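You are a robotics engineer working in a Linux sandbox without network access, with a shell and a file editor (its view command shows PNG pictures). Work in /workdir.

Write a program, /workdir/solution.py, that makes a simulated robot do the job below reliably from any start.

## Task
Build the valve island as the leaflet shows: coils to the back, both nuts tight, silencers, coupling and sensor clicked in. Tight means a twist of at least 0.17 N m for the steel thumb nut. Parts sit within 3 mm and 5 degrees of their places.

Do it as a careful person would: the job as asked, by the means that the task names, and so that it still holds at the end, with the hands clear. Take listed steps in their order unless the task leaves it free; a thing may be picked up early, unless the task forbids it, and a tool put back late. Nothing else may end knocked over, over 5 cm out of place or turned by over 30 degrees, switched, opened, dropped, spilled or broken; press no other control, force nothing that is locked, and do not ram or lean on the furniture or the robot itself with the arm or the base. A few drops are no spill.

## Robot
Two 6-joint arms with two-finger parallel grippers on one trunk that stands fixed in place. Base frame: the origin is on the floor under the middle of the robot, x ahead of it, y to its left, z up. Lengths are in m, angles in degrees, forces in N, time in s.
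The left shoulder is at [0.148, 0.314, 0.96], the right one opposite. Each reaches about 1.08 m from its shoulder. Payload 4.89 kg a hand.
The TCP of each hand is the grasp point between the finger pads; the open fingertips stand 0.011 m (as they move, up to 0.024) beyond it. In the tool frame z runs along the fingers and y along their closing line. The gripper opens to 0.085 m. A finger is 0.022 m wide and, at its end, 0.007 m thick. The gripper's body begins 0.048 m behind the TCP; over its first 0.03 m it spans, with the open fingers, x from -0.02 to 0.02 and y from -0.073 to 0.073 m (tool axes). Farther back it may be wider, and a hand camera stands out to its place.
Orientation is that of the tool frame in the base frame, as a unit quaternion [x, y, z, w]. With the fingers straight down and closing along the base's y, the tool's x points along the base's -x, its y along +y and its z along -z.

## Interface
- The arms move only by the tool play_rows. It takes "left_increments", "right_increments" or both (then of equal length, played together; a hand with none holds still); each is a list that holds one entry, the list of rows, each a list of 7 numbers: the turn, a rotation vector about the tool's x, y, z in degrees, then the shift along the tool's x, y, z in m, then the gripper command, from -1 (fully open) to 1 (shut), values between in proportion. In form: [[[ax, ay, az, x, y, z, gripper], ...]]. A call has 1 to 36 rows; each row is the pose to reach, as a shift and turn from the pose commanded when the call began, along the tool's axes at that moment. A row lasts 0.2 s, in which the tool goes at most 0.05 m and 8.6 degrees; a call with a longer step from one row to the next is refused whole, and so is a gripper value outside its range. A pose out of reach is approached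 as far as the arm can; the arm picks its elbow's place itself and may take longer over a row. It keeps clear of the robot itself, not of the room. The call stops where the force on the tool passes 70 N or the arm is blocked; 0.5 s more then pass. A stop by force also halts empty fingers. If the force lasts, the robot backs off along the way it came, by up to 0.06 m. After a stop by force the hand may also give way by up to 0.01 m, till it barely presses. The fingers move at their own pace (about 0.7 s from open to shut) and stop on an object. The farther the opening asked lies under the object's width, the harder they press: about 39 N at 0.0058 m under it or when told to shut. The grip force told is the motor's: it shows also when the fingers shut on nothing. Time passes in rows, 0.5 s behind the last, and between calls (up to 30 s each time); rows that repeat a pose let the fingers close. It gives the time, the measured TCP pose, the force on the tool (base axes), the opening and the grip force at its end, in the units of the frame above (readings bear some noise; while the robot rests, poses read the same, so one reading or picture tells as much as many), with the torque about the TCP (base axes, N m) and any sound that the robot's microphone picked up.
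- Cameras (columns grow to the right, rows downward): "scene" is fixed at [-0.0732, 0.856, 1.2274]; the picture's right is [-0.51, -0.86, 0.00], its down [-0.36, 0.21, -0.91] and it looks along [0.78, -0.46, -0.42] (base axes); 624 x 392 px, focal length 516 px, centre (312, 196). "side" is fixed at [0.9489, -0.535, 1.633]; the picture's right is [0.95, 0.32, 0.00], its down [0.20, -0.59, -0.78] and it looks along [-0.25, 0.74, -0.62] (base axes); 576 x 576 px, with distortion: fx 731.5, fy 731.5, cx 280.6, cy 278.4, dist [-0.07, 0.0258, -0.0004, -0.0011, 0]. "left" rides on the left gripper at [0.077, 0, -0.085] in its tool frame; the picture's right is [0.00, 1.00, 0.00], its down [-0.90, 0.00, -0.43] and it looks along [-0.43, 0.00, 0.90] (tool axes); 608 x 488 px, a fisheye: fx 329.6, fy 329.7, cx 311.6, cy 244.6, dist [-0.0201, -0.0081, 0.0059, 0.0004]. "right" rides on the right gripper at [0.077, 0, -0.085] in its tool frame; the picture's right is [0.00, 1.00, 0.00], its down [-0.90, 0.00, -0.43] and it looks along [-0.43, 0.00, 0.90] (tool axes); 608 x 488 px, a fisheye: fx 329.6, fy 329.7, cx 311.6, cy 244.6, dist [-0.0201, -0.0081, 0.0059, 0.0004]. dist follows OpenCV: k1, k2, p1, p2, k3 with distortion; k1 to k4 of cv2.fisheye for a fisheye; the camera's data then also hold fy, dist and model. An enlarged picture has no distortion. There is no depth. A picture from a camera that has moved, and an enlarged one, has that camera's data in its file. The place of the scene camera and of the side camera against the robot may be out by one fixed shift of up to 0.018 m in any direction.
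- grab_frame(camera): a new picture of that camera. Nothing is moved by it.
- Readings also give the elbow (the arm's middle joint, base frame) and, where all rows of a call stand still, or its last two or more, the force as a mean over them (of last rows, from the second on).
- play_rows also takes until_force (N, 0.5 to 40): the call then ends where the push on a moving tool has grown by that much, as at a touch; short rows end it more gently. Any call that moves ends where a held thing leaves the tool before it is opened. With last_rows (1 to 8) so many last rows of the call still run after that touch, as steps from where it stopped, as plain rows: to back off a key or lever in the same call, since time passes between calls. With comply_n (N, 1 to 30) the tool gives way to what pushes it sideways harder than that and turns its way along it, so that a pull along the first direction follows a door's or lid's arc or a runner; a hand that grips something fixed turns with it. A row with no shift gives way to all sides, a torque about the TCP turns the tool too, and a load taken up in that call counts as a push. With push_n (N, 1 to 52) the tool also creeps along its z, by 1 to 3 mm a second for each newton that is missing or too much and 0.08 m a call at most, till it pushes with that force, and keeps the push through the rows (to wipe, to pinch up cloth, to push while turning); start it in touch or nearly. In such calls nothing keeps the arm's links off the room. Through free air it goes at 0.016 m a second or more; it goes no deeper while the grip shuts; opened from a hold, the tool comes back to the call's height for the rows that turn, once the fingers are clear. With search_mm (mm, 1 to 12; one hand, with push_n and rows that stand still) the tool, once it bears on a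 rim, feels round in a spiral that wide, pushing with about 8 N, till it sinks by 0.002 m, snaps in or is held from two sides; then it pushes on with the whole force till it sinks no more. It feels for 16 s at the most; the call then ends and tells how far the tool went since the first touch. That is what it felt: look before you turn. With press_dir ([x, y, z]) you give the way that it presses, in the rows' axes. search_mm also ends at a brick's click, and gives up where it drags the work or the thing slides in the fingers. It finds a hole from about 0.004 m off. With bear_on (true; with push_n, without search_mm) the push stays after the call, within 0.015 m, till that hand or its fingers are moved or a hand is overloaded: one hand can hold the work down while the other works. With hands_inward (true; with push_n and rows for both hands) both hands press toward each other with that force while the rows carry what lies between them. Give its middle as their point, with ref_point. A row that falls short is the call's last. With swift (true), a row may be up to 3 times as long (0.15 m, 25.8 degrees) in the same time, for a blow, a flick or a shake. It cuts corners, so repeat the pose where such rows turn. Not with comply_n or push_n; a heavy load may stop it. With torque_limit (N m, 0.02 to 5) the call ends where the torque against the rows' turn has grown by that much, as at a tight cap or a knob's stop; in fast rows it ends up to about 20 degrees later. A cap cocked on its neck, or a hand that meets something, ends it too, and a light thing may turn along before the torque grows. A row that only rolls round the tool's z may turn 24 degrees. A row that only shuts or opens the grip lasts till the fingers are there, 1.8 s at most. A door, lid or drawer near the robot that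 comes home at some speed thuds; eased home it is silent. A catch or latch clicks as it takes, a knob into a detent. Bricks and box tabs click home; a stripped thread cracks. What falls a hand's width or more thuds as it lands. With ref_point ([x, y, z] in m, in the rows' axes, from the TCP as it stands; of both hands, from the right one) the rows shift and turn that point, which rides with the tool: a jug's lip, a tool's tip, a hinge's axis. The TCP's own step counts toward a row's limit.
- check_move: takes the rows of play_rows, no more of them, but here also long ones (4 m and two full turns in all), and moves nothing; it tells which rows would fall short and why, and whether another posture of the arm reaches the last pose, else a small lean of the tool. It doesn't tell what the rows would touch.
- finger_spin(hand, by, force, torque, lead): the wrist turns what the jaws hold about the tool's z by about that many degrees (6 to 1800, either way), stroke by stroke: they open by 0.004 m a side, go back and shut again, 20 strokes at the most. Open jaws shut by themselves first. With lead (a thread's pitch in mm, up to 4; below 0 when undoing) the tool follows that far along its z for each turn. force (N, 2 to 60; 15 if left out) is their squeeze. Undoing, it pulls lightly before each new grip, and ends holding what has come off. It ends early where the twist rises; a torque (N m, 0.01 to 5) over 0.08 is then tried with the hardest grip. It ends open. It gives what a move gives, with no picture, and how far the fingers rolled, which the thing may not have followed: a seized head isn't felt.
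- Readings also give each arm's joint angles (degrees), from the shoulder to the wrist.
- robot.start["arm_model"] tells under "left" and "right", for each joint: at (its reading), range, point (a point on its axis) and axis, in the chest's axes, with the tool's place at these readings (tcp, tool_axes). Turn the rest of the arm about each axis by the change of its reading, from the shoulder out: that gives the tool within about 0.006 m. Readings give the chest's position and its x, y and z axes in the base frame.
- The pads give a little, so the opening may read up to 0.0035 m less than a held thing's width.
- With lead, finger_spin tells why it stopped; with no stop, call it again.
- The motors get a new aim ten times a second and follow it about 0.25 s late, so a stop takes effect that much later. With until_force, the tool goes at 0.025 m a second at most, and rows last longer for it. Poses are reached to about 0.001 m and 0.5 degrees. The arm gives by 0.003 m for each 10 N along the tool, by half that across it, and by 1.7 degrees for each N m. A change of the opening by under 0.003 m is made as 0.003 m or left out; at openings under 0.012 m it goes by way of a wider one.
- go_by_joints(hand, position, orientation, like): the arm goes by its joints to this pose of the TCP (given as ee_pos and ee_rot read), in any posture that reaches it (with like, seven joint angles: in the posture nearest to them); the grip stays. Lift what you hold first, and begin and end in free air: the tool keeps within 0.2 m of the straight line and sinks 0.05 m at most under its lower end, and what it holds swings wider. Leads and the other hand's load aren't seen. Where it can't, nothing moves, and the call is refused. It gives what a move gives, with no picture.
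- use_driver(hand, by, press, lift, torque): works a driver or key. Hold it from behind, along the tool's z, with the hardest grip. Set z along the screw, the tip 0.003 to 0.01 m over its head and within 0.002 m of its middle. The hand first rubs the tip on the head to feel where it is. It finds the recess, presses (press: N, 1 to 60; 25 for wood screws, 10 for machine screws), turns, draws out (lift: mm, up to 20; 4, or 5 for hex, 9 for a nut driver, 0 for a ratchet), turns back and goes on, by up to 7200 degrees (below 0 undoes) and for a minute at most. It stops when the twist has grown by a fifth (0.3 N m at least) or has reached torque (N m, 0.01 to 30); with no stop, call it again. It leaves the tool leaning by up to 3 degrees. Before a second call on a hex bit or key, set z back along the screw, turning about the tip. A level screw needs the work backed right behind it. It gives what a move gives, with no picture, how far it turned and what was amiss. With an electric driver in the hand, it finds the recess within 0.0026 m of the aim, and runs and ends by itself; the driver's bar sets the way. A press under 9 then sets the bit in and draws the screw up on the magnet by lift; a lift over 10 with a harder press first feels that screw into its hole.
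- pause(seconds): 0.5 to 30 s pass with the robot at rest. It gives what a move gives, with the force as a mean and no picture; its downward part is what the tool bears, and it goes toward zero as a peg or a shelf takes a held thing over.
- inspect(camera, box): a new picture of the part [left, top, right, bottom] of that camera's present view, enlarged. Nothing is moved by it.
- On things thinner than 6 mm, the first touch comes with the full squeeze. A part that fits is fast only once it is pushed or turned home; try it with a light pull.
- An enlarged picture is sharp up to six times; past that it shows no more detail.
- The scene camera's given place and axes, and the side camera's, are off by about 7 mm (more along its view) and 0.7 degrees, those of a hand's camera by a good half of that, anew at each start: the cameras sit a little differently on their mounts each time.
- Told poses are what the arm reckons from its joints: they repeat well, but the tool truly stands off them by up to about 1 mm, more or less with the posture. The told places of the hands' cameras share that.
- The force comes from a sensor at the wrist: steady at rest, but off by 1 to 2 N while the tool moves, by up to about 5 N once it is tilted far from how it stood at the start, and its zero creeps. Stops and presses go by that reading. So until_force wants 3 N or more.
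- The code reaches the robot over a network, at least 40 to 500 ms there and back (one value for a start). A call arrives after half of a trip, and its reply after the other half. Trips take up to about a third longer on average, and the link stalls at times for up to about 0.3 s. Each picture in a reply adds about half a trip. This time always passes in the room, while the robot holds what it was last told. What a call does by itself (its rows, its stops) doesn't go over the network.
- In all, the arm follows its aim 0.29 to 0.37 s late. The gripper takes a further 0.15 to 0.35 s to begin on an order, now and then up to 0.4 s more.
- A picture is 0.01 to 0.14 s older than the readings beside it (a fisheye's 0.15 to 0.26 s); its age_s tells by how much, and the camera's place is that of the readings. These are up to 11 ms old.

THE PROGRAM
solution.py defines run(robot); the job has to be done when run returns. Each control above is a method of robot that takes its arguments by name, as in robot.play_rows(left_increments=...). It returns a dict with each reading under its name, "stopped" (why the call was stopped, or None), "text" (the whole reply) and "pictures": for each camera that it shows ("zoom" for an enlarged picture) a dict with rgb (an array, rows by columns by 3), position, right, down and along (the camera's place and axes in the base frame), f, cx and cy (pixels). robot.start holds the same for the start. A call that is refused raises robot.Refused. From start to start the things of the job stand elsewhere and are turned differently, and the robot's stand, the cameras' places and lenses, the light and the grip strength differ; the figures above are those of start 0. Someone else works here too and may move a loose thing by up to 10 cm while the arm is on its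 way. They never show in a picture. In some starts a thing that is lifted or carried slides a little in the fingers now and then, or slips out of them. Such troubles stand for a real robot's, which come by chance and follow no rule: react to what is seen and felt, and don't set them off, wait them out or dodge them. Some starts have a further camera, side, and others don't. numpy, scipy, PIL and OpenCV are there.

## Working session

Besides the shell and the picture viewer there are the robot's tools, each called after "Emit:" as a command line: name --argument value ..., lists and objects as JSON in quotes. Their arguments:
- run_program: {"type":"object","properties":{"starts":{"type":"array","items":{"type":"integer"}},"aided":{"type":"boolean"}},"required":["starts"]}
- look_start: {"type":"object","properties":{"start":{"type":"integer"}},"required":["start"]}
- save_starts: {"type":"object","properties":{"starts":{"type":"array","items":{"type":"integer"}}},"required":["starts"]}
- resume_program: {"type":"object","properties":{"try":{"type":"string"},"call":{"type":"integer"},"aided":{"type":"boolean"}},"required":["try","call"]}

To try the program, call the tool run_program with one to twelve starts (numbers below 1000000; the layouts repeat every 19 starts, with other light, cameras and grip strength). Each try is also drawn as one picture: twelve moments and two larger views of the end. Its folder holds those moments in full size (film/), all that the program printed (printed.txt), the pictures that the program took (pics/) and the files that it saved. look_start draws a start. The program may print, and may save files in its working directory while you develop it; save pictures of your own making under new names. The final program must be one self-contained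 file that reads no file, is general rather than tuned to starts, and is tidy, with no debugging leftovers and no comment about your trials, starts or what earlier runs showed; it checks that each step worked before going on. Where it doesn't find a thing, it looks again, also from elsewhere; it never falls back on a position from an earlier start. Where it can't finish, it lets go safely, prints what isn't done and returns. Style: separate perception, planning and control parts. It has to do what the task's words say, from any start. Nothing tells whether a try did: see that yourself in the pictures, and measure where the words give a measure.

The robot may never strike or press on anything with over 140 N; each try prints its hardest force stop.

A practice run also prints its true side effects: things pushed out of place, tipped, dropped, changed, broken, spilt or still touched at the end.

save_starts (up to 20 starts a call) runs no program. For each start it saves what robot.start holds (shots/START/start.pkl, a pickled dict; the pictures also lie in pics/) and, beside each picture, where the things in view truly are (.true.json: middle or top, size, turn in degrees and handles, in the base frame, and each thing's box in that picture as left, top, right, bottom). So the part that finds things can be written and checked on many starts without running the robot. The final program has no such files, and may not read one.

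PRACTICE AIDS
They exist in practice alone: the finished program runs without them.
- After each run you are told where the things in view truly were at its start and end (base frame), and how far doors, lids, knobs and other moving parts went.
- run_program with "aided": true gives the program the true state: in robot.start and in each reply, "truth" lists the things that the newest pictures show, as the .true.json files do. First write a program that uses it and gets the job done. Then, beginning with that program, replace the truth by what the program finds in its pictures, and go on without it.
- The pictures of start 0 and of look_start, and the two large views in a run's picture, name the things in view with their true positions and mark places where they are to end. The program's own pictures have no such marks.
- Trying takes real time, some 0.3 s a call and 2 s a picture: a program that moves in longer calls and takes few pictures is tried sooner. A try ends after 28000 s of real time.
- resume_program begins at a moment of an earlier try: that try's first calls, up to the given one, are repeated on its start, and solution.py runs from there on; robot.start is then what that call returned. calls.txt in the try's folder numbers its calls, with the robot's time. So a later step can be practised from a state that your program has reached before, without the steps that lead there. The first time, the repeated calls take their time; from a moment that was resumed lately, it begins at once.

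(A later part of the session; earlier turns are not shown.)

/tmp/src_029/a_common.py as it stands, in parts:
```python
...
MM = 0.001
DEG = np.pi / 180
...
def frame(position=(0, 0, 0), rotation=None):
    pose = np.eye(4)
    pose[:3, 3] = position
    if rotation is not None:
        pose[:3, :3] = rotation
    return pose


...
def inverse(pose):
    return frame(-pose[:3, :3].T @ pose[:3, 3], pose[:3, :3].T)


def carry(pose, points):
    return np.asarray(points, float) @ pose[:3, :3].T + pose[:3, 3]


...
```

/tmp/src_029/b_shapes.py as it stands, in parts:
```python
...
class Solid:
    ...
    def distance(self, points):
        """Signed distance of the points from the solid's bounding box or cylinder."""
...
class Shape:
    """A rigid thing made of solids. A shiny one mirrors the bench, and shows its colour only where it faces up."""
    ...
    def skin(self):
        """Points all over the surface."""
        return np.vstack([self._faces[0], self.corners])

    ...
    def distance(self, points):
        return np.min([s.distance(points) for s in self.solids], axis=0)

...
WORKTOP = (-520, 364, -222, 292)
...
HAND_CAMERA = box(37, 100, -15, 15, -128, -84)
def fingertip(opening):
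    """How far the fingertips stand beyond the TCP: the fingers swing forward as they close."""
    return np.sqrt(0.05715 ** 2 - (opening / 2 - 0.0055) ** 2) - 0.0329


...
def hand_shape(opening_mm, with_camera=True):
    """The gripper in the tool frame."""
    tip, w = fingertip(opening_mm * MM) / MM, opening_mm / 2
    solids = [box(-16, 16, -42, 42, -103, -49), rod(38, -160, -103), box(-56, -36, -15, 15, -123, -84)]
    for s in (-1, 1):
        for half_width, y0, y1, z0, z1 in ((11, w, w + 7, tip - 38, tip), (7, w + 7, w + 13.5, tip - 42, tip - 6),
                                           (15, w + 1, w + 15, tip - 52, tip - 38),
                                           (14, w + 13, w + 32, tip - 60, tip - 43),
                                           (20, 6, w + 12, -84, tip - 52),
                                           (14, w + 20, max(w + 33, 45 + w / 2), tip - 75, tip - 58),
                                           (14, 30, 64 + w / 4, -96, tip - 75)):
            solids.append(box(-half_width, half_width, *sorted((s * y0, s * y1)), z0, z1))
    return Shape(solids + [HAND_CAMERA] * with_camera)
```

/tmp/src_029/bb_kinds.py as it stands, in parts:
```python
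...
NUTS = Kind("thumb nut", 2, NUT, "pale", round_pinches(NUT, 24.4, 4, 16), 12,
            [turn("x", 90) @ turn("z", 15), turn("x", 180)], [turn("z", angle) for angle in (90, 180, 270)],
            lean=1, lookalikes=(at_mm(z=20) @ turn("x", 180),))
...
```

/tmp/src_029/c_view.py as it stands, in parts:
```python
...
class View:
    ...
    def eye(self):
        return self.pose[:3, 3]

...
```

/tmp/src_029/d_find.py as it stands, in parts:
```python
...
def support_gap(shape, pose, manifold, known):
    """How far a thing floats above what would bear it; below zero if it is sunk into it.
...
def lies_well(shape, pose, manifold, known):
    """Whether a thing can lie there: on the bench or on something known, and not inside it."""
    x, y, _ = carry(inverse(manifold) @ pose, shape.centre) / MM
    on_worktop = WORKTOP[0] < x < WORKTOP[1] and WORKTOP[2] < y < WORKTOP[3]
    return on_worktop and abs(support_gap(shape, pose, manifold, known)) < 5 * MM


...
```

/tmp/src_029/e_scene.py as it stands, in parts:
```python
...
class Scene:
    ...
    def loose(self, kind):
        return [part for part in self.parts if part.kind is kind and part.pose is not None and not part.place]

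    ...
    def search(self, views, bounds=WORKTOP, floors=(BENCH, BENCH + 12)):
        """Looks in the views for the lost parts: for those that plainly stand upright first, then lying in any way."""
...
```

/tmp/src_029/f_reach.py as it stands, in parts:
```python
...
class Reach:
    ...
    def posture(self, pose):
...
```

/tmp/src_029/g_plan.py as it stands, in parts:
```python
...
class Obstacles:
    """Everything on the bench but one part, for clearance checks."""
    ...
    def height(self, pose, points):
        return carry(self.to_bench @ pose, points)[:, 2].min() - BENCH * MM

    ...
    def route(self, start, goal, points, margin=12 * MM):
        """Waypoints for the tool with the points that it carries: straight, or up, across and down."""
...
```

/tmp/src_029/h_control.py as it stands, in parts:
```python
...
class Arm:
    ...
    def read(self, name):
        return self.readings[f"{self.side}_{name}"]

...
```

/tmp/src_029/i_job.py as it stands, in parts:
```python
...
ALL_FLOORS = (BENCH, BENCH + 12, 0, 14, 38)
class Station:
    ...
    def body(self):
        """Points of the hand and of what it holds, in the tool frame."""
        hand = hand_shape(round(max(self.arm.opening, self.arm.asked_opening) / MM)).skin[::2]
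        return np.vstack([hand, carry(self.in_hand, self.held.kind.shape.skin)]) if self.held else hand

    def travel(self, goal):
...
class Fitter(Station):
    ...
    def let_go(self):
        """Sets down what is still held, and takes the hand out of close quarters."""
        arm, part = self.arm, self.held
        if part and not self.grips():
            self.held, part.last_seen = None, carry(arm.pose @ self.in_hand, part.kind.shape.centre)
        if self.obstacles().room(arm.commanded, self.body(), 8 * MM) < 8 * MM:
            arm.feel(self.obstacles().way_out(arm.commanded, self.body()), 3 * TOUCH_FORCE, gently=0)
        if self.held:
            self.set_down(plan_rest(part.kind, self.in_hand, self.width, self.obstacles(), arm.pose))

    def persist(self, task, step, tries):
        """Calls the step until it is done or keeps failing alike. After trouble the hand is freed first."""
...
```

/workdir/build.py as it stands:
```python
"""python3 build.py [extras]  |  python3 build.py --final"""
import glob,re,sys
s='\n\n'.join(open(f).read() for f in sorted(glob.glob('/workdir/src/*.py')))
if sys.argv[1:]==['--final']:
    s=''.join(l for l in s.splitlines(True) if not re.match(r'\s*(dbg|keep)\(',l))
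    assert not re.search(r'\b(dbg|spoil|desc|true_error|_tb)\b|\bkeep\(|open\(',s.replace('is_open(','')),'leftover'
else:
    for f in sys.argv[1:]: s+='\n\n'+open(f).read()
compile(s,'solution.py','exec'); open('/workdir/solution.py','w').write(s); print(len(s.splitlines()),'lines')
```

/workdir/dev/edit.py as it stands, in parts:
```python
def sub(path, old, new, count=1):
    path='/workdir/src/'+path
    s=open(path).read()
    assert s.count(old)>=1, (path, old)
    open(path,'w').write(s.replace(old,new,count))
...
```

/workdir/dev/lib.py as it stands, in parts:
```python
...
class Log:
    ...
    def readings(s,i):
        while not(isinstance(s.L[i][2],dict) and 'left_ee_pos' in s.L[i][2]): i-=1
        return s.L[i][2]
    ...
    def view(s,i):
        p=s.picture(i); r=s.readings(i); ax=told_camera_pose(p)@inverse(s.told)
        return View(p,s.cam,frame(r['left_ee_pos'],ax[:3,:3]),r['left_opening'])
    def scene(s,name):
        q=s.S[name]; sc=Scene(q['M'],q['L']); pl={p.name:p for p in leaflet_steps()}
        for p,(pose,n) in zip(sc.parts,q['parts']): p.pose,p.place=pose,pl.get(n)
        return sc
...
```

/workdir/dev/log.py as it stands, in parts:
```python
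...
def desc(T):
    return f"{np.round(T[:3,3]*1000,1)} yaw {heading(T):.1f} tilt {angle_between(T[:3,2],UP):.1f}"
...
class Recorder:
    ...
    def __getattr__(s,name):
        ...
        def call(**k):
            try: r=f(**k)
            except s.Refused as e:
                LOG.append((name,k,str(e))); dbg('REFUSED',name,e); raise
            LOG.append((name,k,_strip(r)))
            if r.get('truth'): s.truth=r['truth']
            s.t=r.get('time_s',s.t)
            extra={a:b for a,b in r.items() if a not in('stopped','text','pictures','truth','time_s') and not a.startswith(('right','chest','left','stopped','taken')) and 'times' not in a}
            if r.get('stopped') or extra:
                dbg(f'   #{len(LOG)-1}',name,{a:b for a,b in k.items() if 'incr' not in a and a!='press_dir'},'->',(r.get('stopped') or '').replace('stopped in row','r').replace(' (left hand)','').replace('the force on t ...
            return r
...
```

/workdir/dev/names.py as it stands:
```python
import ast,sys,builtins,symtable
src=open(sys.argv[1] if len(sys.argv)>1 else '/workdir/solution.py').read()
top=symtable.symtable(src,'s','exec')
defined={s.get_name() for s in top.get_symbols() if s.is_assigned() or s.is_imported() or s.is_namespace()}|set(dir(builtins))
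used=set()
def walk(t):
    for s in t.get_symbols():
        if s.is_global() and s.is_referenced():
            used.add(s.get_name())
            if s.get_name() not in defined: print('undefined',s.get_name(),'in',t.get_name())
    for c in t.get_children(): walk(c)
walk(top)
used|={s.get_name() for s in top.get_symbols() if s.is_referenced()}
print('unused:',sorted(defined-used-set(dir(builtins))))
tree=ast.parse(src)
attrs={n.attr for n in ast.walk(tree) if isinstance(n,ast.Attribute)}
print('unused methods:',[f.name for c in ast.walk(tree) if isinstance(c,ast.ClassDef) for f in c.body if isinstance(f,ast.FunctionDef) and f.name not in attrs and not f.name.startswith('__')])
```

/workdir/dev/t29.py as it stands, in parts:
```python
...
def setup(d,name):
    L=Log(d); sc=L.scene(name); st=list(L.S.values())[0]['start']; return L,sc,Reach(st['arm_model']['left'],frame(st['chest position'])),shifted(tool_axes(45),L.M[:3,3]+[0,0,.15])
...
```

```bash
cd /workdir && grep -B8 -A14 "passed its limit at" runs/030_start11415/dbg.txt | cut -c1-190 | head -50; echo ......; sed -n '/== right nut/,$p' runs/030_start11415/dbg.txt | cut -c1-190 | head -60
```

```text
plan cost 9.1 w80 lean 22 [ 3.9   9.3  29.14] True
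shut 81.2 35.4 [-0.7, -0.2, 0.5] [-0.25  0.05 -0.19]
carry [89, 64, 64, 65]
   still 0.83 slid 0.79
in hand 0.83 s0.83 c0.94 [-0.32 -0.41  1.41] [ 0.56 -0.89 -0.13]  base s1.00 seen 0.07
down [-0.14  0.04 -0.58] [-0.5, 0.1, 4.2]
placed 0.84 [-0.54  0.07 -0.72] [-0.13  0.11 -0.07] 
== green valve  call 224 t 635 cpu 283 rss 309
   #225 play_rows {} -> r 9: the force on the tool passed its limit at 73 N (the readings are  {'stops so far': '1, the hardest at 73 N'}
TROUBLE stopped in row 9 (left hand): the force on the tool passed its limit at 73 N (the readings are from after the stop); the commanded pose is now the measured one 
   #226 play_rows {'until_force': 12} ->  {'stops so far': '1, the hardest at 73 N'}
   #227 play_rows {} ->  {'stops so far': '1, the hardest at 73 N'}
   #229 play_rows {} ->  {'stops so far': '1, the hardest at 73 N'}
close green valve 0.76 s0.76 c0.95 [450.9 613.7 720.1] yaw -101.4 tilt 1.7 moved [-1.04 -1.32  1.43] 
plan cost 0.5 w21 lean 8 [ 0.   -4.32 41.48] True
   #231 play_rows {} ->  {'stops so far': '1, the hardest at 73 N'}
   #232 play_rows {'until_force': 4} ->  {'stops so far': '1, the hardest at 73 N'}
   #233 play_rows {} ->  {'stops so far': '1, the hardest at 73 N'}
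shut 22.0 35.8 [-0.3, -0.6, 0.7] [-0.34  0.12 -0.03]
   #234 play_rows {'until_force': 12} ->  {'stops so far': '1, the hardest at 73 N'}
   #235 play_rows {} ->  {'stops so far': '1, the hardest at 73 N'}
carry [50, 50, 50, 50, 50, 50, 50, 51, 78, 78, 57, 64, 64, 64]
   #236 play_rows {} ->  {'stops so far': '1, the hardest at 73 N'}
DROPPED green valve [ 50.2 -90.9  25. ] yaw -17.9 tilt 1.5
......
== right nut  call 486 t 1368 cpu 469 rss 309
   #487 play_rows {} ->  {'stops so far': '1, the hardest at 73 N'}
   #489 play_rows {} ->  {'stops so far': '1, the hardest at 73 N'}
close thumb nut 0.93 s0.93 c1.00 [801.5 321.2 718.5] yaw -38.5 tilt 0.1 moved [ 0.14 -0.16  0.12] 
plan cost 0.6 w24 lean 0 [ 0.    0.   27.86] True
   #491 play_rows {} ->  {'stops so far': '1, the hardest at 73 N'}
   #492 play_rows {'until_force': 4} ->  {'stops so far': '1, the hardest at 73 N'}
   #493 play_rows {} ->  {'stops so far': '1, the hardest at 73 N'}
shut 24.8 35.9 [-0.5, 0.3, 0.2] [-0.1   0.16 -0.13]
   #494 play_rows {'until_force': 12} ->  {'stops so far': '1, the hardest at 73 N'}
   #495 play_rows {} ->  {'stops so far': '1, the hardest at 73 N'}
carry [50, 50, 50, 51, 78, 92, 113, 113]
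   #496 play_rows {} ->  {'stops so far': '1, the hardest at 73 N'}
DROPPED thumb nut [108.  -0.  79.] yaw 90.0 tilt 0.0
   #497 play_rows {} ->  {'stops so far': '1, the hardest at 73 N'}
TROUBLE hook 
   #498 play_rows {} ->  {'stops so far': '1, the hardest at 73 N'}
   #500 play_rows {} ->  {'stops so far': '1, the hardest at 73 N'}
   #502 play_rows {} ->  {'stops so far': '1, the hardest at 73 N'}
   #504 play_rows {} ->  {'stops so far': '1, the hardest at 73 N'}
search thumb nut True 0.23 [ 28.3 -27.   38. ] yaw 1.4 tilt 0.0
   #506 play_rows {} ->  {'stops so far': '1, the hardest at 73 N'}
   #507 play_rows {} ->  {'stops so far': '1, the hardest at 73 N'}
   #509 play_rows {} ->  {'stops so far': '1, the hardest at 73 N'}
   #511 play_rows {} ->  {'stops so far': '1, the hardest at 73 N'}
close thumb nut 0.26 s0.41 c0.59 [714.8 447.9 792.1] yaw -39.2 tilt 0.0 moved [ 29.25 -20.44   0.87] 
   #513 play_rows {} ->  {'stops so far': '1, the hardest at 73 N'}
   #515 play_rows {} ->  {'stops so far': '1, the hardest at 73 N'}
   #517 play_rows {} ->  {'stops so far': '1, the hardest at 73 N'}
   #519 play_rows {} ->  {'stops so far': '1, the hardest at 73 N'}
   #521 play_rows {} ->  {'stops so far': '1, the hardest at 73 N'}
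   #523 play_rows {} ->  {'stops so far': '1, the hardest at 73 N'}
   #525 play_rows {} ->  {'stops so far': '1, the hardest at 73 N'}
   #527 play_rows {} ->  {'stops so far': '1, the hardest at 73 N'}
search thumb nut True 0.65 [-107.9   -0.1   49.8] yaw -8.8 tilt 0.0
   #529 play_rows {} ->  {'stops so far': '1, the hardest at 73 N'}
   #531 play_rows {} ->  {'stops so far': '1, the hardest at 73 N'}
   #533 play_rows {} ->  {'stops so far': '1, the hardest at 73 N'}
close thumb nut 0.94 s0.94 c1.00 [608.5 583.9 804.2] yaw -64.4 tilt 0.0 moved [-0.14 -0.    1.11] 
fallen thumb nut [-108.    -0.2   50.9] yaw -19.2 tilt 0.0 False
   #535 play_rows {} ->  {'stops so far': '1, the hardest at 73 N'}
   #537 play_rows {} ->  {'stops so far': '1, the hardest at 73 N'}
close thumb nut 0.97 s0.97 c1.00 [608.8 584.3 803.4] yaw -64.5 tilt 0.0 moved [ 0.33  0.43 -0.81] 
plan cost 2.8 w24 lean 0 [ 0.    0.   27.86] True
   #539 play_rows {} ->  {'stops so far': '1, the hardest at 73 N'}
   #540 play_rows {'until_force': 4} ->  {'stops so far': '1, the hardest at 73 N'}
   #541 play_rows {} ->  {'stops so far': '1, the hardest at 73 N'}
shut 24.8 35.7 [-0.9, 1.5, 0.3] [-0.59  0.02 -0.16]
   #542 play_rows {'until_force': 12} -> r 3: TOUCH; the commanded pose now lies on the row's line, as far alon {'stops so far': '1, the hardest at 73 N'}
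   #543 play_rows {} ->  {'stops so far': '1, the hardest at 73 N'}
   #544 play_rows {} ->  {'stops so far': '1, the hardest at 73 N'}
TROUBLE the thumb nut is caught on something 
   #545 play_rows {} ->  {'stops so far': '1, the hardest at 73 N'}
   #547 play_rows {} ->  {'stops so far': '1, the hardest at 73 N'}
   #549 play_rows {} ->  {'stops so far': '1, the hardest at 73 N'}
   #551 play_rows {} ->  {'stops so far': '1, the hardest at 73 N'}
search thumb nut True 0.68 [-107.9    0.1   50.3] yaw 9.4 tilt 0.0
   #553 play_rows {} ->  {'stops so far': '1, the hardest at 73 N'}
   #554 play_rows {} ->  {'stops so far': '1, the hardest at 73 N'}
   #556 play_rows {} ->  {'stops so far': '1, the hardest at 73 N'}
```

```bash
cd /workdir && sed -i "s/and not a.startswith(('right','chest','left','stopped','taken'))/and not a.startswith(('right','chest','left','stop','taken'))/" dev/log.py && cat > dev/t46.py <<'EOF'
exec(open('/workdir/dev/t29.py').read().split('if __name__')[0])
L,sc,reach,now=setup('runs/030_start11415','green valve')
def pose_at(i):
    r=L.readings(i); return frame(r['left_ee_pos'],Rotation.from_quat(r['left_ee_rot']).as_matrix())
ob=Obstacles(sc,reach)
for i in (221,222,223,224,225,226,227):
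    if L.L[i][0]!='play_rows': print(i,L.L[i][0]); continue
    st=pose_at(i-1); rows=L.L[i][1]['left_increments'][0]
    ps=[st@frame(r[3:6],cv2.Rodrigues(np.array(r[:3])*DEG)[0]) for r in rows]
    R=L.L[i][2]
    print(i,R['left_force'],R['left_ft_torque'],R['left_opening'],R['left_joint angles'],R['left_elbow'],desc(inverse(L.M)@pose_at(i)))
    if i==225:
        print(R['text'][-900:])
        for p in ps[:16]:
            q=reach.posture(p); print('  ',desc(inverse(L.M)@p),'hand',round(ob.distance(p,hand_shape(85).skin,.1)*1000),'links',round(ob.distance(np.eye(4),q.links,.2)*1000),round(ob.height(np.eye(4),q.links)*1000),'roll',round(q.roll),'bend',round(q.bend))
print(desc(inverse(L.M)@sc.leaflet))
EOF
python3 dev/t46.py; grep -n "^22[3-7] " runs/030_start11415/calls.txt; ls runs/030_start11415/film
```

```text
221 [0.6, -0.2, -0.3] [0.05, 0.1, 0.01] 0.0853 [-11.4, 38.3, 0.0, 81.2, 107.0, 109.0, -54.9] [0.32, 0.4651, 1.294] [ 26.96   9.37 101.96] yaw 179.66 tilt 157.33
222 inspect
223 [0.1, 0.1, 0.3] [-0.03, 0.04, 0.02] 0.0853 [-5.5, 48.3, 0.0, 66.1, 100.0, 107.7, -48.9] [0.377, 0.443, 1.2432] [120.51   8.9   79.26] yaw 179.66 tilt 157.23
224 inspect
225 [2.9, -3.5, -0.9] [-0.07, 0.01, -0.07] 0.0335 [-23.9, 26.3, 0.0, 106.0, 127.4, 97.7, -42.2] [0.2349, 0.49, 1.341] [-84.39 -20.27  76.16] yaw -153.21 tilt 170.81
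1, 0.984, 0.033, -0.073]
left_force: [2.9, -3.5, -0.9]
left_ft_torque: [-0.07, 0.01, -0.07]
left_opening: 0.0335
left_grip_force: 0.1
left_joint angles: [-23.9, 26.3, 0.0, 106.0, 127.4, 97.7, -42.2]
left_elbow: [0.2349, 0.49, 1.341]
right_ee_pos: [0.4204, -0.1396, 1.1405]
right_ee_rot: [-0.001, 1.0, 0.0, 0.001]
right_force: [-1.1, 0.0, 0.9]
right_ft_torque: [0.01, -0.16, -0.02]
right_opening: 0.0853
right_grip_force: 0.1
right_joint angles: [20.9, -7.6, 0.0, 97.4, 90.0, 90.0, 20.8]
right_elbow: [0.005, -0.4329, 1.3808]
left joints allow a turn about the tool's z of: [130.0, -210.0]
chest position: [0.0, -0.0002, 0.96]
chest axes: [[1.0, 0.0, -0.0001], [0.0, 1.0, 0.0001], [0.0001, -0.0001, 1.0]]
stops so far: 1, the hardest at 73 N
stopped in row 9 (left hand): the force on the tool passed its limit at 73 N (the readings are from after the stop); the commanded pose is now the measured one
   [101.6    6.1   78.89] yaw -178.19 tilt 158.17 hand 33 links 200 291 roll -48 bend 71
   [63.78  0.51 78.15] yaw -173.78 tilt 160.04 hand 32 links 196 293 roll -47 bend 79
   [25.96 -5.08 77.41] yaw -169.22 tilt 161.89 hand 21 links 197 294 roll -46 bend 86
   [-11.85 -10.68  76.68] yaw -164.48 tilt 163.72 hand 21 links 200 295 roll -45 bend 93
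   [-49.67 -16.27  75.94] yaw -159.52 tilt 165.50 hand 22 links 200 296 roll -43 bend 99
   [-87.49 -21.86  75.2 ] yaw -154.30 tilt 167.24 hand 13 links 200 296 roll -42 bend 104
   [-125.3   -27.46   74.47] yaw -148.79 tilt 168.91 hand 32 links 200 297 roll -41 bend 109
   [-144.21  -30.25   74.1 ] yaw -145.92 tilt 169.70 hand 50 links 200 297 roll -40 bend 111
   [-144.21  -30.25   74.1 ] yaw -145.92 tilt 169.70 hand 50 links 200 297 roll -40 bend 111
   [-144.21  -30.25   74.1 ] yaw -145.92 tilt 169.70 hand 50 links 200 297 roll -40 bend 111
226 [-0.1, 0.2, -0.2] [-0.03, 0.0, -0.01] 0.0335 [-23.4, 20.9, 0.0, 101.4, 117.0, 98.1, -41.5] [0.2019, 0.4739, 1.3569] [-81.06 -19.91 145.76] yaw -153.10 tilt 170.23
227 [0.3, 0.1, 0.0] [0.0, 0.06, 0.01] 0.0335 [-28.9, 23.3, 0.0, 111.0, 127.9, 98.6, -39.5] [0.2112, 0.495, 1.3499] [-141.7   -30.01   73.76] yaw -145.65 tilt 169.33
[  6.96 150.31 -32.79] yaw -3.13 tilt 20.69
223:223 635.4 s play_rows
224:224 635.6 s inspect
225:225 639.5 s play_rows
226:226 643.4 s play_rows
227:227 645.7 s play_rows
00_0s.png
01_44s.png
02_110s.png
03_217s.png
04_309s.png
05_433s.png
06_614s.png
07_848s.png
08_1104s.png
09_1363s.png
10_1613s.png
11_1876s.png
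```

```bash
cd /workdir && python3 - <<'EOF'
exec(open('dev/edit.py').read())
sub('b_shapes.py','''    return Shape(solids + [HAND_CAMERA] * with_camera)
''','''    return Shape(solids + [HAND_CAMERA] * with_camera)


def hand_points(*openings):
    """Points on the hand at the widest of the openings, and on the fingertips all along their way to the narrowest."""
    spans = np.arange(min(openings), max(openings), 8 * MM)
    tips = [(x * MM, side * span / 2, fingertip(span)) for span in spans for side in (-1, 1) for x in (-11, 0, 11)]
    return np.vstack([hand_shape(round(max(openings) / MM)).skin[::2], *tips])
''')
sub('i_job.py','''        hand = hand_shape(round(max(self.arm.opening, self.arm.asked_opening) / MM)).skin[::2]
        return np.vstack([hand, carry(self.in_hand, self.held.kind.shape.skin)]) if self.held else hand
''','''        if self.held:
            return np.vstack([hand_points(self.arm.opening), carry(self.in_hand, self.held.kind.shape.skin)])
        return hand_points(self.arm.opening, self.arm.asked_opening)
''')
sub('d_find.py','''    x, y, _ = carry(inverse(manifold) @ pose, shape.centre) / MM
    on_worktop = WORKTOP[0] < x < WORKTOP[1] and WORKTOP[2] < y < WORKTOP[3]
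    return on_worktop and abs(support_gap(shape, pose, manifold, known)) < 5 * MM
''','''    centre = carry(pose, shape.centre)
    x, y, _ = carry(inverse(manifold), centre) / MM
    on_worktop = WORKTOP[0] < x < WORKTOP[1] and WORKTOP[2] < y < WORKTOP[3]
    is_double = any(other.distance(carry(inverse(place), centre)) < -MM for other, place in known
                    if other is shape or other.is_round)
    return on_worktop and not is_double and abs(support_gap(shape, pose, manifold, known)) < 5 * MM
''')
EOF
grep -n "body()" src/*.py | cut -c1-150; cat > dev/t47.py <<'EOF'
exec(open('/workdir/dev/t29.py').read().split('if __name__')[0])
L,sc,reach,now=setup('runs/030_start11415','green valve')
def pose_at(i):
    r=L.readings(i); return frame(r['left_ee_pos'],Rotation.from_quat(r['left_ee_rot']).as_matrix())
ob=Obstacles(sc,reach)
for p in ob.route(pose_at(224),pose_at(227),hand_points(.085,.0335)): print(desc(inverse(L.M)@p))
print(hand_points(.02).shape,hand_points(.085,0).shape)
sc=L.scene('right nut'); n=sc.loose(NUTS)[0]; n.pose=None
views=[L.view(i) for i in range(512,530) if L.L[i][0]=='grab_frame']; print(len(views))
sc.search(views,floors=ALL_FLOORS); print(desc(inverse(L.M)@n.pose) if n.pose is not None else None,[(round(f.rating,2),desc(inverse(L.M)@f.pose)) for f in sc.leads[NUTS]])
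EOF
python3 dev/t47.py
```

```text
src/i_job.py:35:        self.arm.move(*self.obstacles().route(self.arm.commanded, goal, self.body()))
src/i_job.py:38:        self.arm.move(self.obstacles(without).way_out(self.arm.commanded, self.body()), speed=0.1)
src/i_job.py:105:                poses = (pose for pose in poses if self.obstacles().is_roomy(pose, self.body()))
src/i_job.py:117:        for pose in self.obstacles().viewpoints(point, 0.24, 4, self.arm.camera.mount, self.body()):
src/i_job.py:169:            poses = obstacles.viewpoints(carry(part.pose, kind.shape.centre), 0.18, 3, arm.camera.mount, self.body())
src/i_job.py:171:            poses = (obstacles.side_view(hover, self.body(), sideways=kind is BARS), hover)
src/i_job.py:276:        clear = self.obstacles().way_out(arm.commanded, self.body(), CARRY_HEIGHT)
src/i_job.py:325:        way = self.obstacles().carrying_way(arm.commanded, tool, self.body(), load)
src/i_job.py:404:        self.travel(self.obstacles().side_view(arm.commanded, self.body()))
src/i_job.py:467:        if self.obstacles().room(arm.commanded, self.body(), 8 * MM) < 8 * MM:
src/i_job.py:468:            arm.feel(self.obstacles().way_out(arm.commanded, self.body()), 3 * TOUCH_FORCE, gently=0)
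src/i_job.py:544:            for pose in self.obstacles().viewpoints(point, 0.2, 2, self.arm.camera.mount, self.body()):
[120.51   8.9  119.26] yaw 179.66 tilt 157.23
[-141.7   -30.01  119.26] yaw -145.65 tilt 169.33
[-141.7   -30.01   73.76] yaw -145.65 tilt 169.33
[-141.7   -30.01   73.76] yaw -145.65 tilt 169.33
(3591, 3) (3783, 3)
8
    search thumb nut True 0.49 [291.05 -44.12 -19.6 ] yaw -1.45 tilt 179.99
[291.05 -44.12 -19.6 ] yaw -1.45 tilt 179.99 []
```

```bash
cd /workdir && grep -l "passed its limit\|blocked" runs/0[123]*/dbg.txt | tr '\n' ' '; echo; grep -H "TROUBLE" runs/02[0-9]*/dbg.txt runs/03*/dbg.txt | sed 's/.*TROUBLE//; s/row [0-9]*/row/; s/(left hand)//' | cut -c1-70 | sed -E 's/(blue|red|yellow|green) valve/valve/' | sort | uniq -c | sort -rn; python3 dev/names.py
```

```text
runs/018_start1996/dbg.txt runs/018_start2003/dbg.txt runs/018_start2008/dbg.txt runs/021_start5700/dbg.txt runs/030_start11415/dbg.txt 
    148  hook 
     37  stopped in row : the held thing left the tool; the commanded pose is 
     10  no loose valve was found 
     10  no loose thumb nut was found 
      7  the valve has slid too far in the fingers 
      7  the valve does not go in 
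      7  the silencer has slid too far in the fingers 
      7  the hand cannot get at the silencer 
      7  the fingers did not close on the coupling as planned 
      5  the thumb nut is caught on something 
      5  the hand cannot get at the sensor 
      4  the valve is not where it was seen 
      4  the thumb nut is not where it was seen 
      3  the hold-down bar slipped out of the fingers 
      3  the fingers did not close on the valve as planned 
      3  the fingers did not close on the thumb nut as planned 
      3  the fingers did not close on the gasket as planned 
      2  the silencer slipped out of the fingers 
      2  the gasket 4 does not go in 
      2  the coupling is not where it was seen 
      1  the thumb nut slipped out of the fingers 
      1  the sensor is not where it was seen 
      1  the gasket is not where it was seen 
      1  the coupling does not go in 
      1  stopped in row : the force on the tool passed its limit at 86 N (the 
      1  stopped in row : the force on the tool passed its limit at 73 N (the 
unused: ['_sys', 'spoil', 'valve']
unused methods: []
```

```bash
cd /workdir && grep -H -B6 -A3 "passed its limit at\|^blocked" runs/021_start5700/dbg.txt runs/018_start{1996,2003,2008}/dbg.txt | cut -c6-200 | grep -v "stops so far" | head -50
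```

```text
021_start5700/dbg.txt-   #316 play_rows {} ->  {'heard': 'snap'}
021_start5700/dbg.txt-   still 0.62 slid 0.82
021_start5700/dbg.txt-in hand 0.82 s0.82 c0.92 [ 0.01  0.01 -7.07] [-0.02  0.55  0.  ]  base s0.82 seen 0.21
021_start5700/dbg.txt-   still 0.49 slid 0.66
021_start5700/dbg.txt-in hand 0.66 s0.97 c0.96 [ -1.76   0.   -17.05] [ 0.12 -1.38 -0.  ]  base s0.66 seen 0.19
021_start5700/dbg.txt-TROUBLE the silencer has slid too far in the fingers 
021_start5700/dbg.txt:TROUBLE stopped in row 4 (left hand): the force on the tool passed its limit at 86 N (the readings are from after the stop); the commanded pose is now the measured one 
021_start5700/dbg.txt-   still 0.58 slid 0.88

018_start1996/dbg.txt-DROPPED gasket [   2.7 -134.3   49.4] yaw -0.8 tilt 14.1
018_start1996/dbg.txt-TROUBLE the gasket slipped out of the fingers 
018_start1996/dbg.txt-search gasket False 0.77 [ -15.5 -137.6  -31.9] yaw 10.0 tilt 2.6
018_start1996/dbg.txt-close gasket 1.00 s1.00 c1.00 [483.  503.4 718.2] yaw 119.6 tilt 0.1 moved [ 0.13  0.27 -0.34] ERR [-0.28  0.31 -1.8 ] tyaw -60.0 ttilt 0
018_start1996/dbg.txt-plan cost 1.1 w22 lean 10 [ 0.    8.33 26.23] True
018_start1996/dbg.txt-   #81 play_rows {'until_force': 4} -> r 20: TOUCH; the commanded pose now lies on the row's line, as far alo {}
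018_start1996/dbg.txt:blocked [-0.26 -0.53 -1.97]
018_start1996/dbg.txt-TROUBLE something is in the way of the fingers at the gasket 
018_start1996/dbg.txt-search gasket False 0.75 [-139.2 -145.8  -34.8] yaw 164.5 tilt 0.0
018_start1996/dbg.txt-close gasket 1.00 s1.00 c1.00 [483.  503.3 718.6] yaw 119.6 tilt 0.1 moved [0.09 0.07 0.34] ERR [-0.22  0.22 -1.44] tyaw -60.0 ttilt 0
018_start1996/dbg.txt-plan cost 1.0 w22 lean 10 [ 0.    4.27 26.23] True
018_start1996/dbg.txt-   #96 play_rows {'until_force': 4} -> r 20: TOUCH; the commanded pose now lies on the row's line, as far alo {}
018_start1996/dbg.txt:blocked [-0.61  0.33 -2.04]
018_start1996/dbg.txt-TROUBLE something is in the way of the fingers at the gasket 
018_start1996/dbg.txt-search gasket False 0.74 [-139.  -146.   -34.7] yaw 164.5 tilt 0.3
018_start1996/dbg.txt-close gasket 1.00 s1.00 c1.00 [483.  503.3 718.5] yaw 119.7 tilt 0.3 moved [0.11 0.25 0.2 ] ERR [-0.22  0.22 -1.52] tyaw -60.0 ttilt 0
018_start1996/dbg.txt-plan cost 1.0 w22 lean 10 [ 0.    4.27 26.24] True
018_start1996/dbg.txt-   #111 play_rows {'until_force': 4} -> r 20: TOUCH; the commanded pose now lies on the row's line, as far alo {}
018_start1996/dbg.txt:blocked [-0.05 -0.   -2.32]
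018_start1996/dbg.txt-TROUBLE something is in the way of the fingers at the gasket 
018_start1996/dbg.txt-search gasket False 0.75 [-139.1 -145.7  -34.8] yaw 164.6 tilt 1.4
018_start1996/dbg.txt-close gasket 1.00 s1.00 c1.00 [483.1 503.4 718. ] yaw 119.7 tilt 1.4 moved [ 0.13  0.09 -0.16] ERR [-0.2   0.37 -1.95] tyaw -60.0 ttilt 0
018_start1996/dbg.txt-plan cost 0.9 w22 lean 10 [ 0.    4.3  26.36] True
018_start1996/dbg.txt-   #126 play_rows {'until_force': 4} -> r 20: TOUCH; the commanded pose now lies on the row's line, as far alo {}
018_start1996/dbg.txt:blocked [ 0.15 -0.03 -2.17]
018_start1996/dbg.txt-TROUBLE something is in the way of the fingers at the gasket 
018_start1996/dbg.txt-search gasket False 0.74 [-139.1 -145.9  -34.6] yaw 164.5 tilt 1.0
018_start1996/dbg.txt-close gasket 1.00 s1.00 c1.00 [483.1 503.3 718.3] yaw 119.6 tilt 0.9 moved [ 0.2   0.05 -0.13] ERR [-0.15  0.25 -1.74] tyaw -60.0 ttilt 0

018_start2003/dbg.txt-DROPPED sensor [-216.9  -50.2   42.8] yaw -26.2 tilt 14.3
018_start2003/dbg.txt-TROUBLE the sensor slipped out of the fingers 
018_start2003/dbg.txt-search sensor True 0.65 [-230.4  -51.9  -22.6] yaw -147.9 tilt 93.1
018_start2003/dbg.txt-close sensor 0.79 s0.79 c0.92 [483.  634.5 726.9] yaw 166.5 tilt 89.7 moved [-0.94 -0.07 -3.36] ERR [-0.44 -0.65 -4.02] tyaw -14.0 ttilt 90
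018_start2003/dbg.txt-plan cost 8.5 w21 lean 40 [ 5.09 18.98 45.99] True
018_start2003/dbg.txt-   #330 play_rows {'until_force': 4} -> r 20: TOUCH; the commanded pose now lies on the row's line, as far alo {}
018_start2003/dbg.txt:blocked [ 0.12  0.37 -2.46]
018_start2003/dbg.txt-TROUBLE something is in the way of the fingers at the sensor 
018_start2003/dbg.txt-search sensor True 0.63 [-231.1  -51.9  -23.9] yaw 29.0 tilt 91.9
018_start2003/dbg.txt-close sensor 0.79 s0.79 c0.91 [483.3 634.8 729.8] yaw -13.8 tilt 89.4 moved [-0.13 -0.31  0.81] ERR [-0.37 -0.18 -1.03] tyaw -14.0 ttilt 90

018_start2003/dbg.txt-shut 0.0 26.7 [0.2, 0.2, 0.1] [-0.72 -0.14 -0.07]
```

```bash
cd /workdir && python3 build.py --final && wc -l solution.py && awk 'length>120' solution.py | head; python3 dev/names.py; grep -n -i -E "dbg|debug|drop3|start [0-9]|trial|run 0|open\(|pickle" solution.py | head -20
```

```text
2540 lines
2540 solution.py
unused: ['run', 'valve']
unused methods: []
1401:    def is_open(self, way, points, margin):
1416:                across = next((way for way in ways if self.is_open(way, points, margin)), None)
1418:                if across and all(room <= 0 or self.is_open(leg, points, 0.6 * room) for leg, room in legs):
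```

```bash
cd /workdir && diff -r /tmp/src_029 src; ls runs | tail -20
```

```text
diff -r /tmp/src_029/b_shapes.py src/b_shapes.py
260a261,267
> 
> 
> def hand_points(*openings):
>     """Points on the hand at the widest of the openings, and on the fingertips all along their way to the narrowest."""
>     spans = np.arange(min(openings), max(openings), 8 * MM)
>     tips = [(x * MM, side * span / 2, fingertip(span)) for span in spans for side in (-1, 1) for x in (-11, 0, 11)]
>     return np.vstack([hand_shape(round(max(openings) / MM)).skin[::2], *tips])
diff -r /tmp/src_029/d_find.py src/d_find.py
235c235,236
<     x, y, _ = carry(inverse(manifold) @ pose, shape.centre) / MM
---
>     centre = carry(pose, shape.centre)
>     x, y, _ = carry(inverse(manifold), centre) / MM
237c238,240
<     return on_worktop and abs(support_gap(shape, pose, manifold, known)) < 5 * MM
---
>     is_double = any(other.distance(carry(inverse(place), centre)) < -MM for other, place in known
>                     if other is shape or other.is_round)
>     return on_worktop and not is_double and abs(support_gap(shape, pose, manifold, known)) < 5 * MM
diff -r /tmp/src_029/i_job.py src/i_job.py
30,31c30,32
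<         hand = hand_shape(round(max(self.arm.opening, self.arm.asked_opening) / MM)).skin[::2]
<         return np.vstack([hand, carry(self.in_hand, self.held.kind.shape.skin)]) if self.held else hand
---
>         if self.held:
>             return np.vstack([hand_points(self.arm.opening), carry(self.in_hand, self.held.kind.shape.skin)])
>         return hand_points(self.arm.opening, self.arm.asked_opening)
028_start9510
028_start9513
028_start9516
028_start9518
029_start9501
029_start9503
029_start9504
029_start9506
029_start9508
029_start9509
029_start9511
029_start9512
030_start11401
030_start11404
030_start11409
030_start11411
030_start11413
030_start11414
030_start11415
030_start11417
```

```bash
cd /workdir && python3 -c "
import importlib.util,time
t=time.time()
s=importlib.util.spec_from_file_location('solution','solution.py');m=importlib.util.module_from_spec(s);s.loader.exec_module(m)
print('ok',time.time()-t, m.hand_points(0.02,0.06).shape, m.hand_points(0.03).shape, m.hand_points(0.03,0.03).shape)
"; cp solution.py /tmp/solution_final_a.py; md5sum solution.py; head -30 solution.py; tail -30 solution.py
```

```text
ok 0.8166115283966064 (3757, 3) (3593, 3) (3593, 3)
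39a5415d3f4a8732cf13fb980299d4e0  solution.py
"""Builds the valve island of the leaflet with the left arm.

The file has five parts: shapes (what the kit and the hand look like), perception (fits the shapes
to pictures), planning (reach, clearance, grasps), control (moves the arm) and the job itself.
Poses are 4 x 4 matrices in the base frame; lengths are in metres unless marked as MM.
"""
from copy import copy
from dataclasses import dataclass, replace
from functools import cached_property, lru_cache
from itertools import islice

import cv2
import numpy as np
from scipy import ndimage
from scipy.optimize import least_squares
from scipy.spatial.transform import Rotation

MM = 0.001
DEG = np.pi / 180
UP = np.array([0.0, 0.0, 1.0])


class Trouble(Exception):
    """A step did not work out."""


# What a step can end in: trouble on the bench, or pictures and readings that the sums can make nothing of.
FAILURES = (Trouble, ArithmeticError, LookupError, TypeError, ValueError, cv2.error)


        self.get_bearings()
        self.find_the_rest()
        for place in steps:
            if place.kind is VALVES[0]:
                self.make_room(steps)
            self.build_in(place)
        self.tighten()
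        for place in self.misplaced():
            print(f"Not done: the {place.name} does not seem to sit in its place.")

    def withdraw(self):
        """Takes the hand up and away from the work."""
        if self.scene:
            self.let_go()
            self.arm.asked_opening = FULL_OPENING
            self.travel(self.obstacles().raised(self.arm.commanded, self.scene.manifold[2, 3] + 0.25))


def run(robot):
    fitter, steps = Fitter(robot), leaflet_steps()
    try:
        fitter.build(steps)
    except FAILURES as trouble:
        filled = [part.place for part in fitter.scene.parts] if fitter.scene else []
        print(f"Stopped: {trouble}.")
        print("Not done:", ", ".join([*(place.name for place in steps if place not in filled), "tightening the nuts"]))
    try:
        fitter.withdraw()
    except FAILURES as trouble:
        print(f"The hand could not be taken clear: {trouble}.")
```

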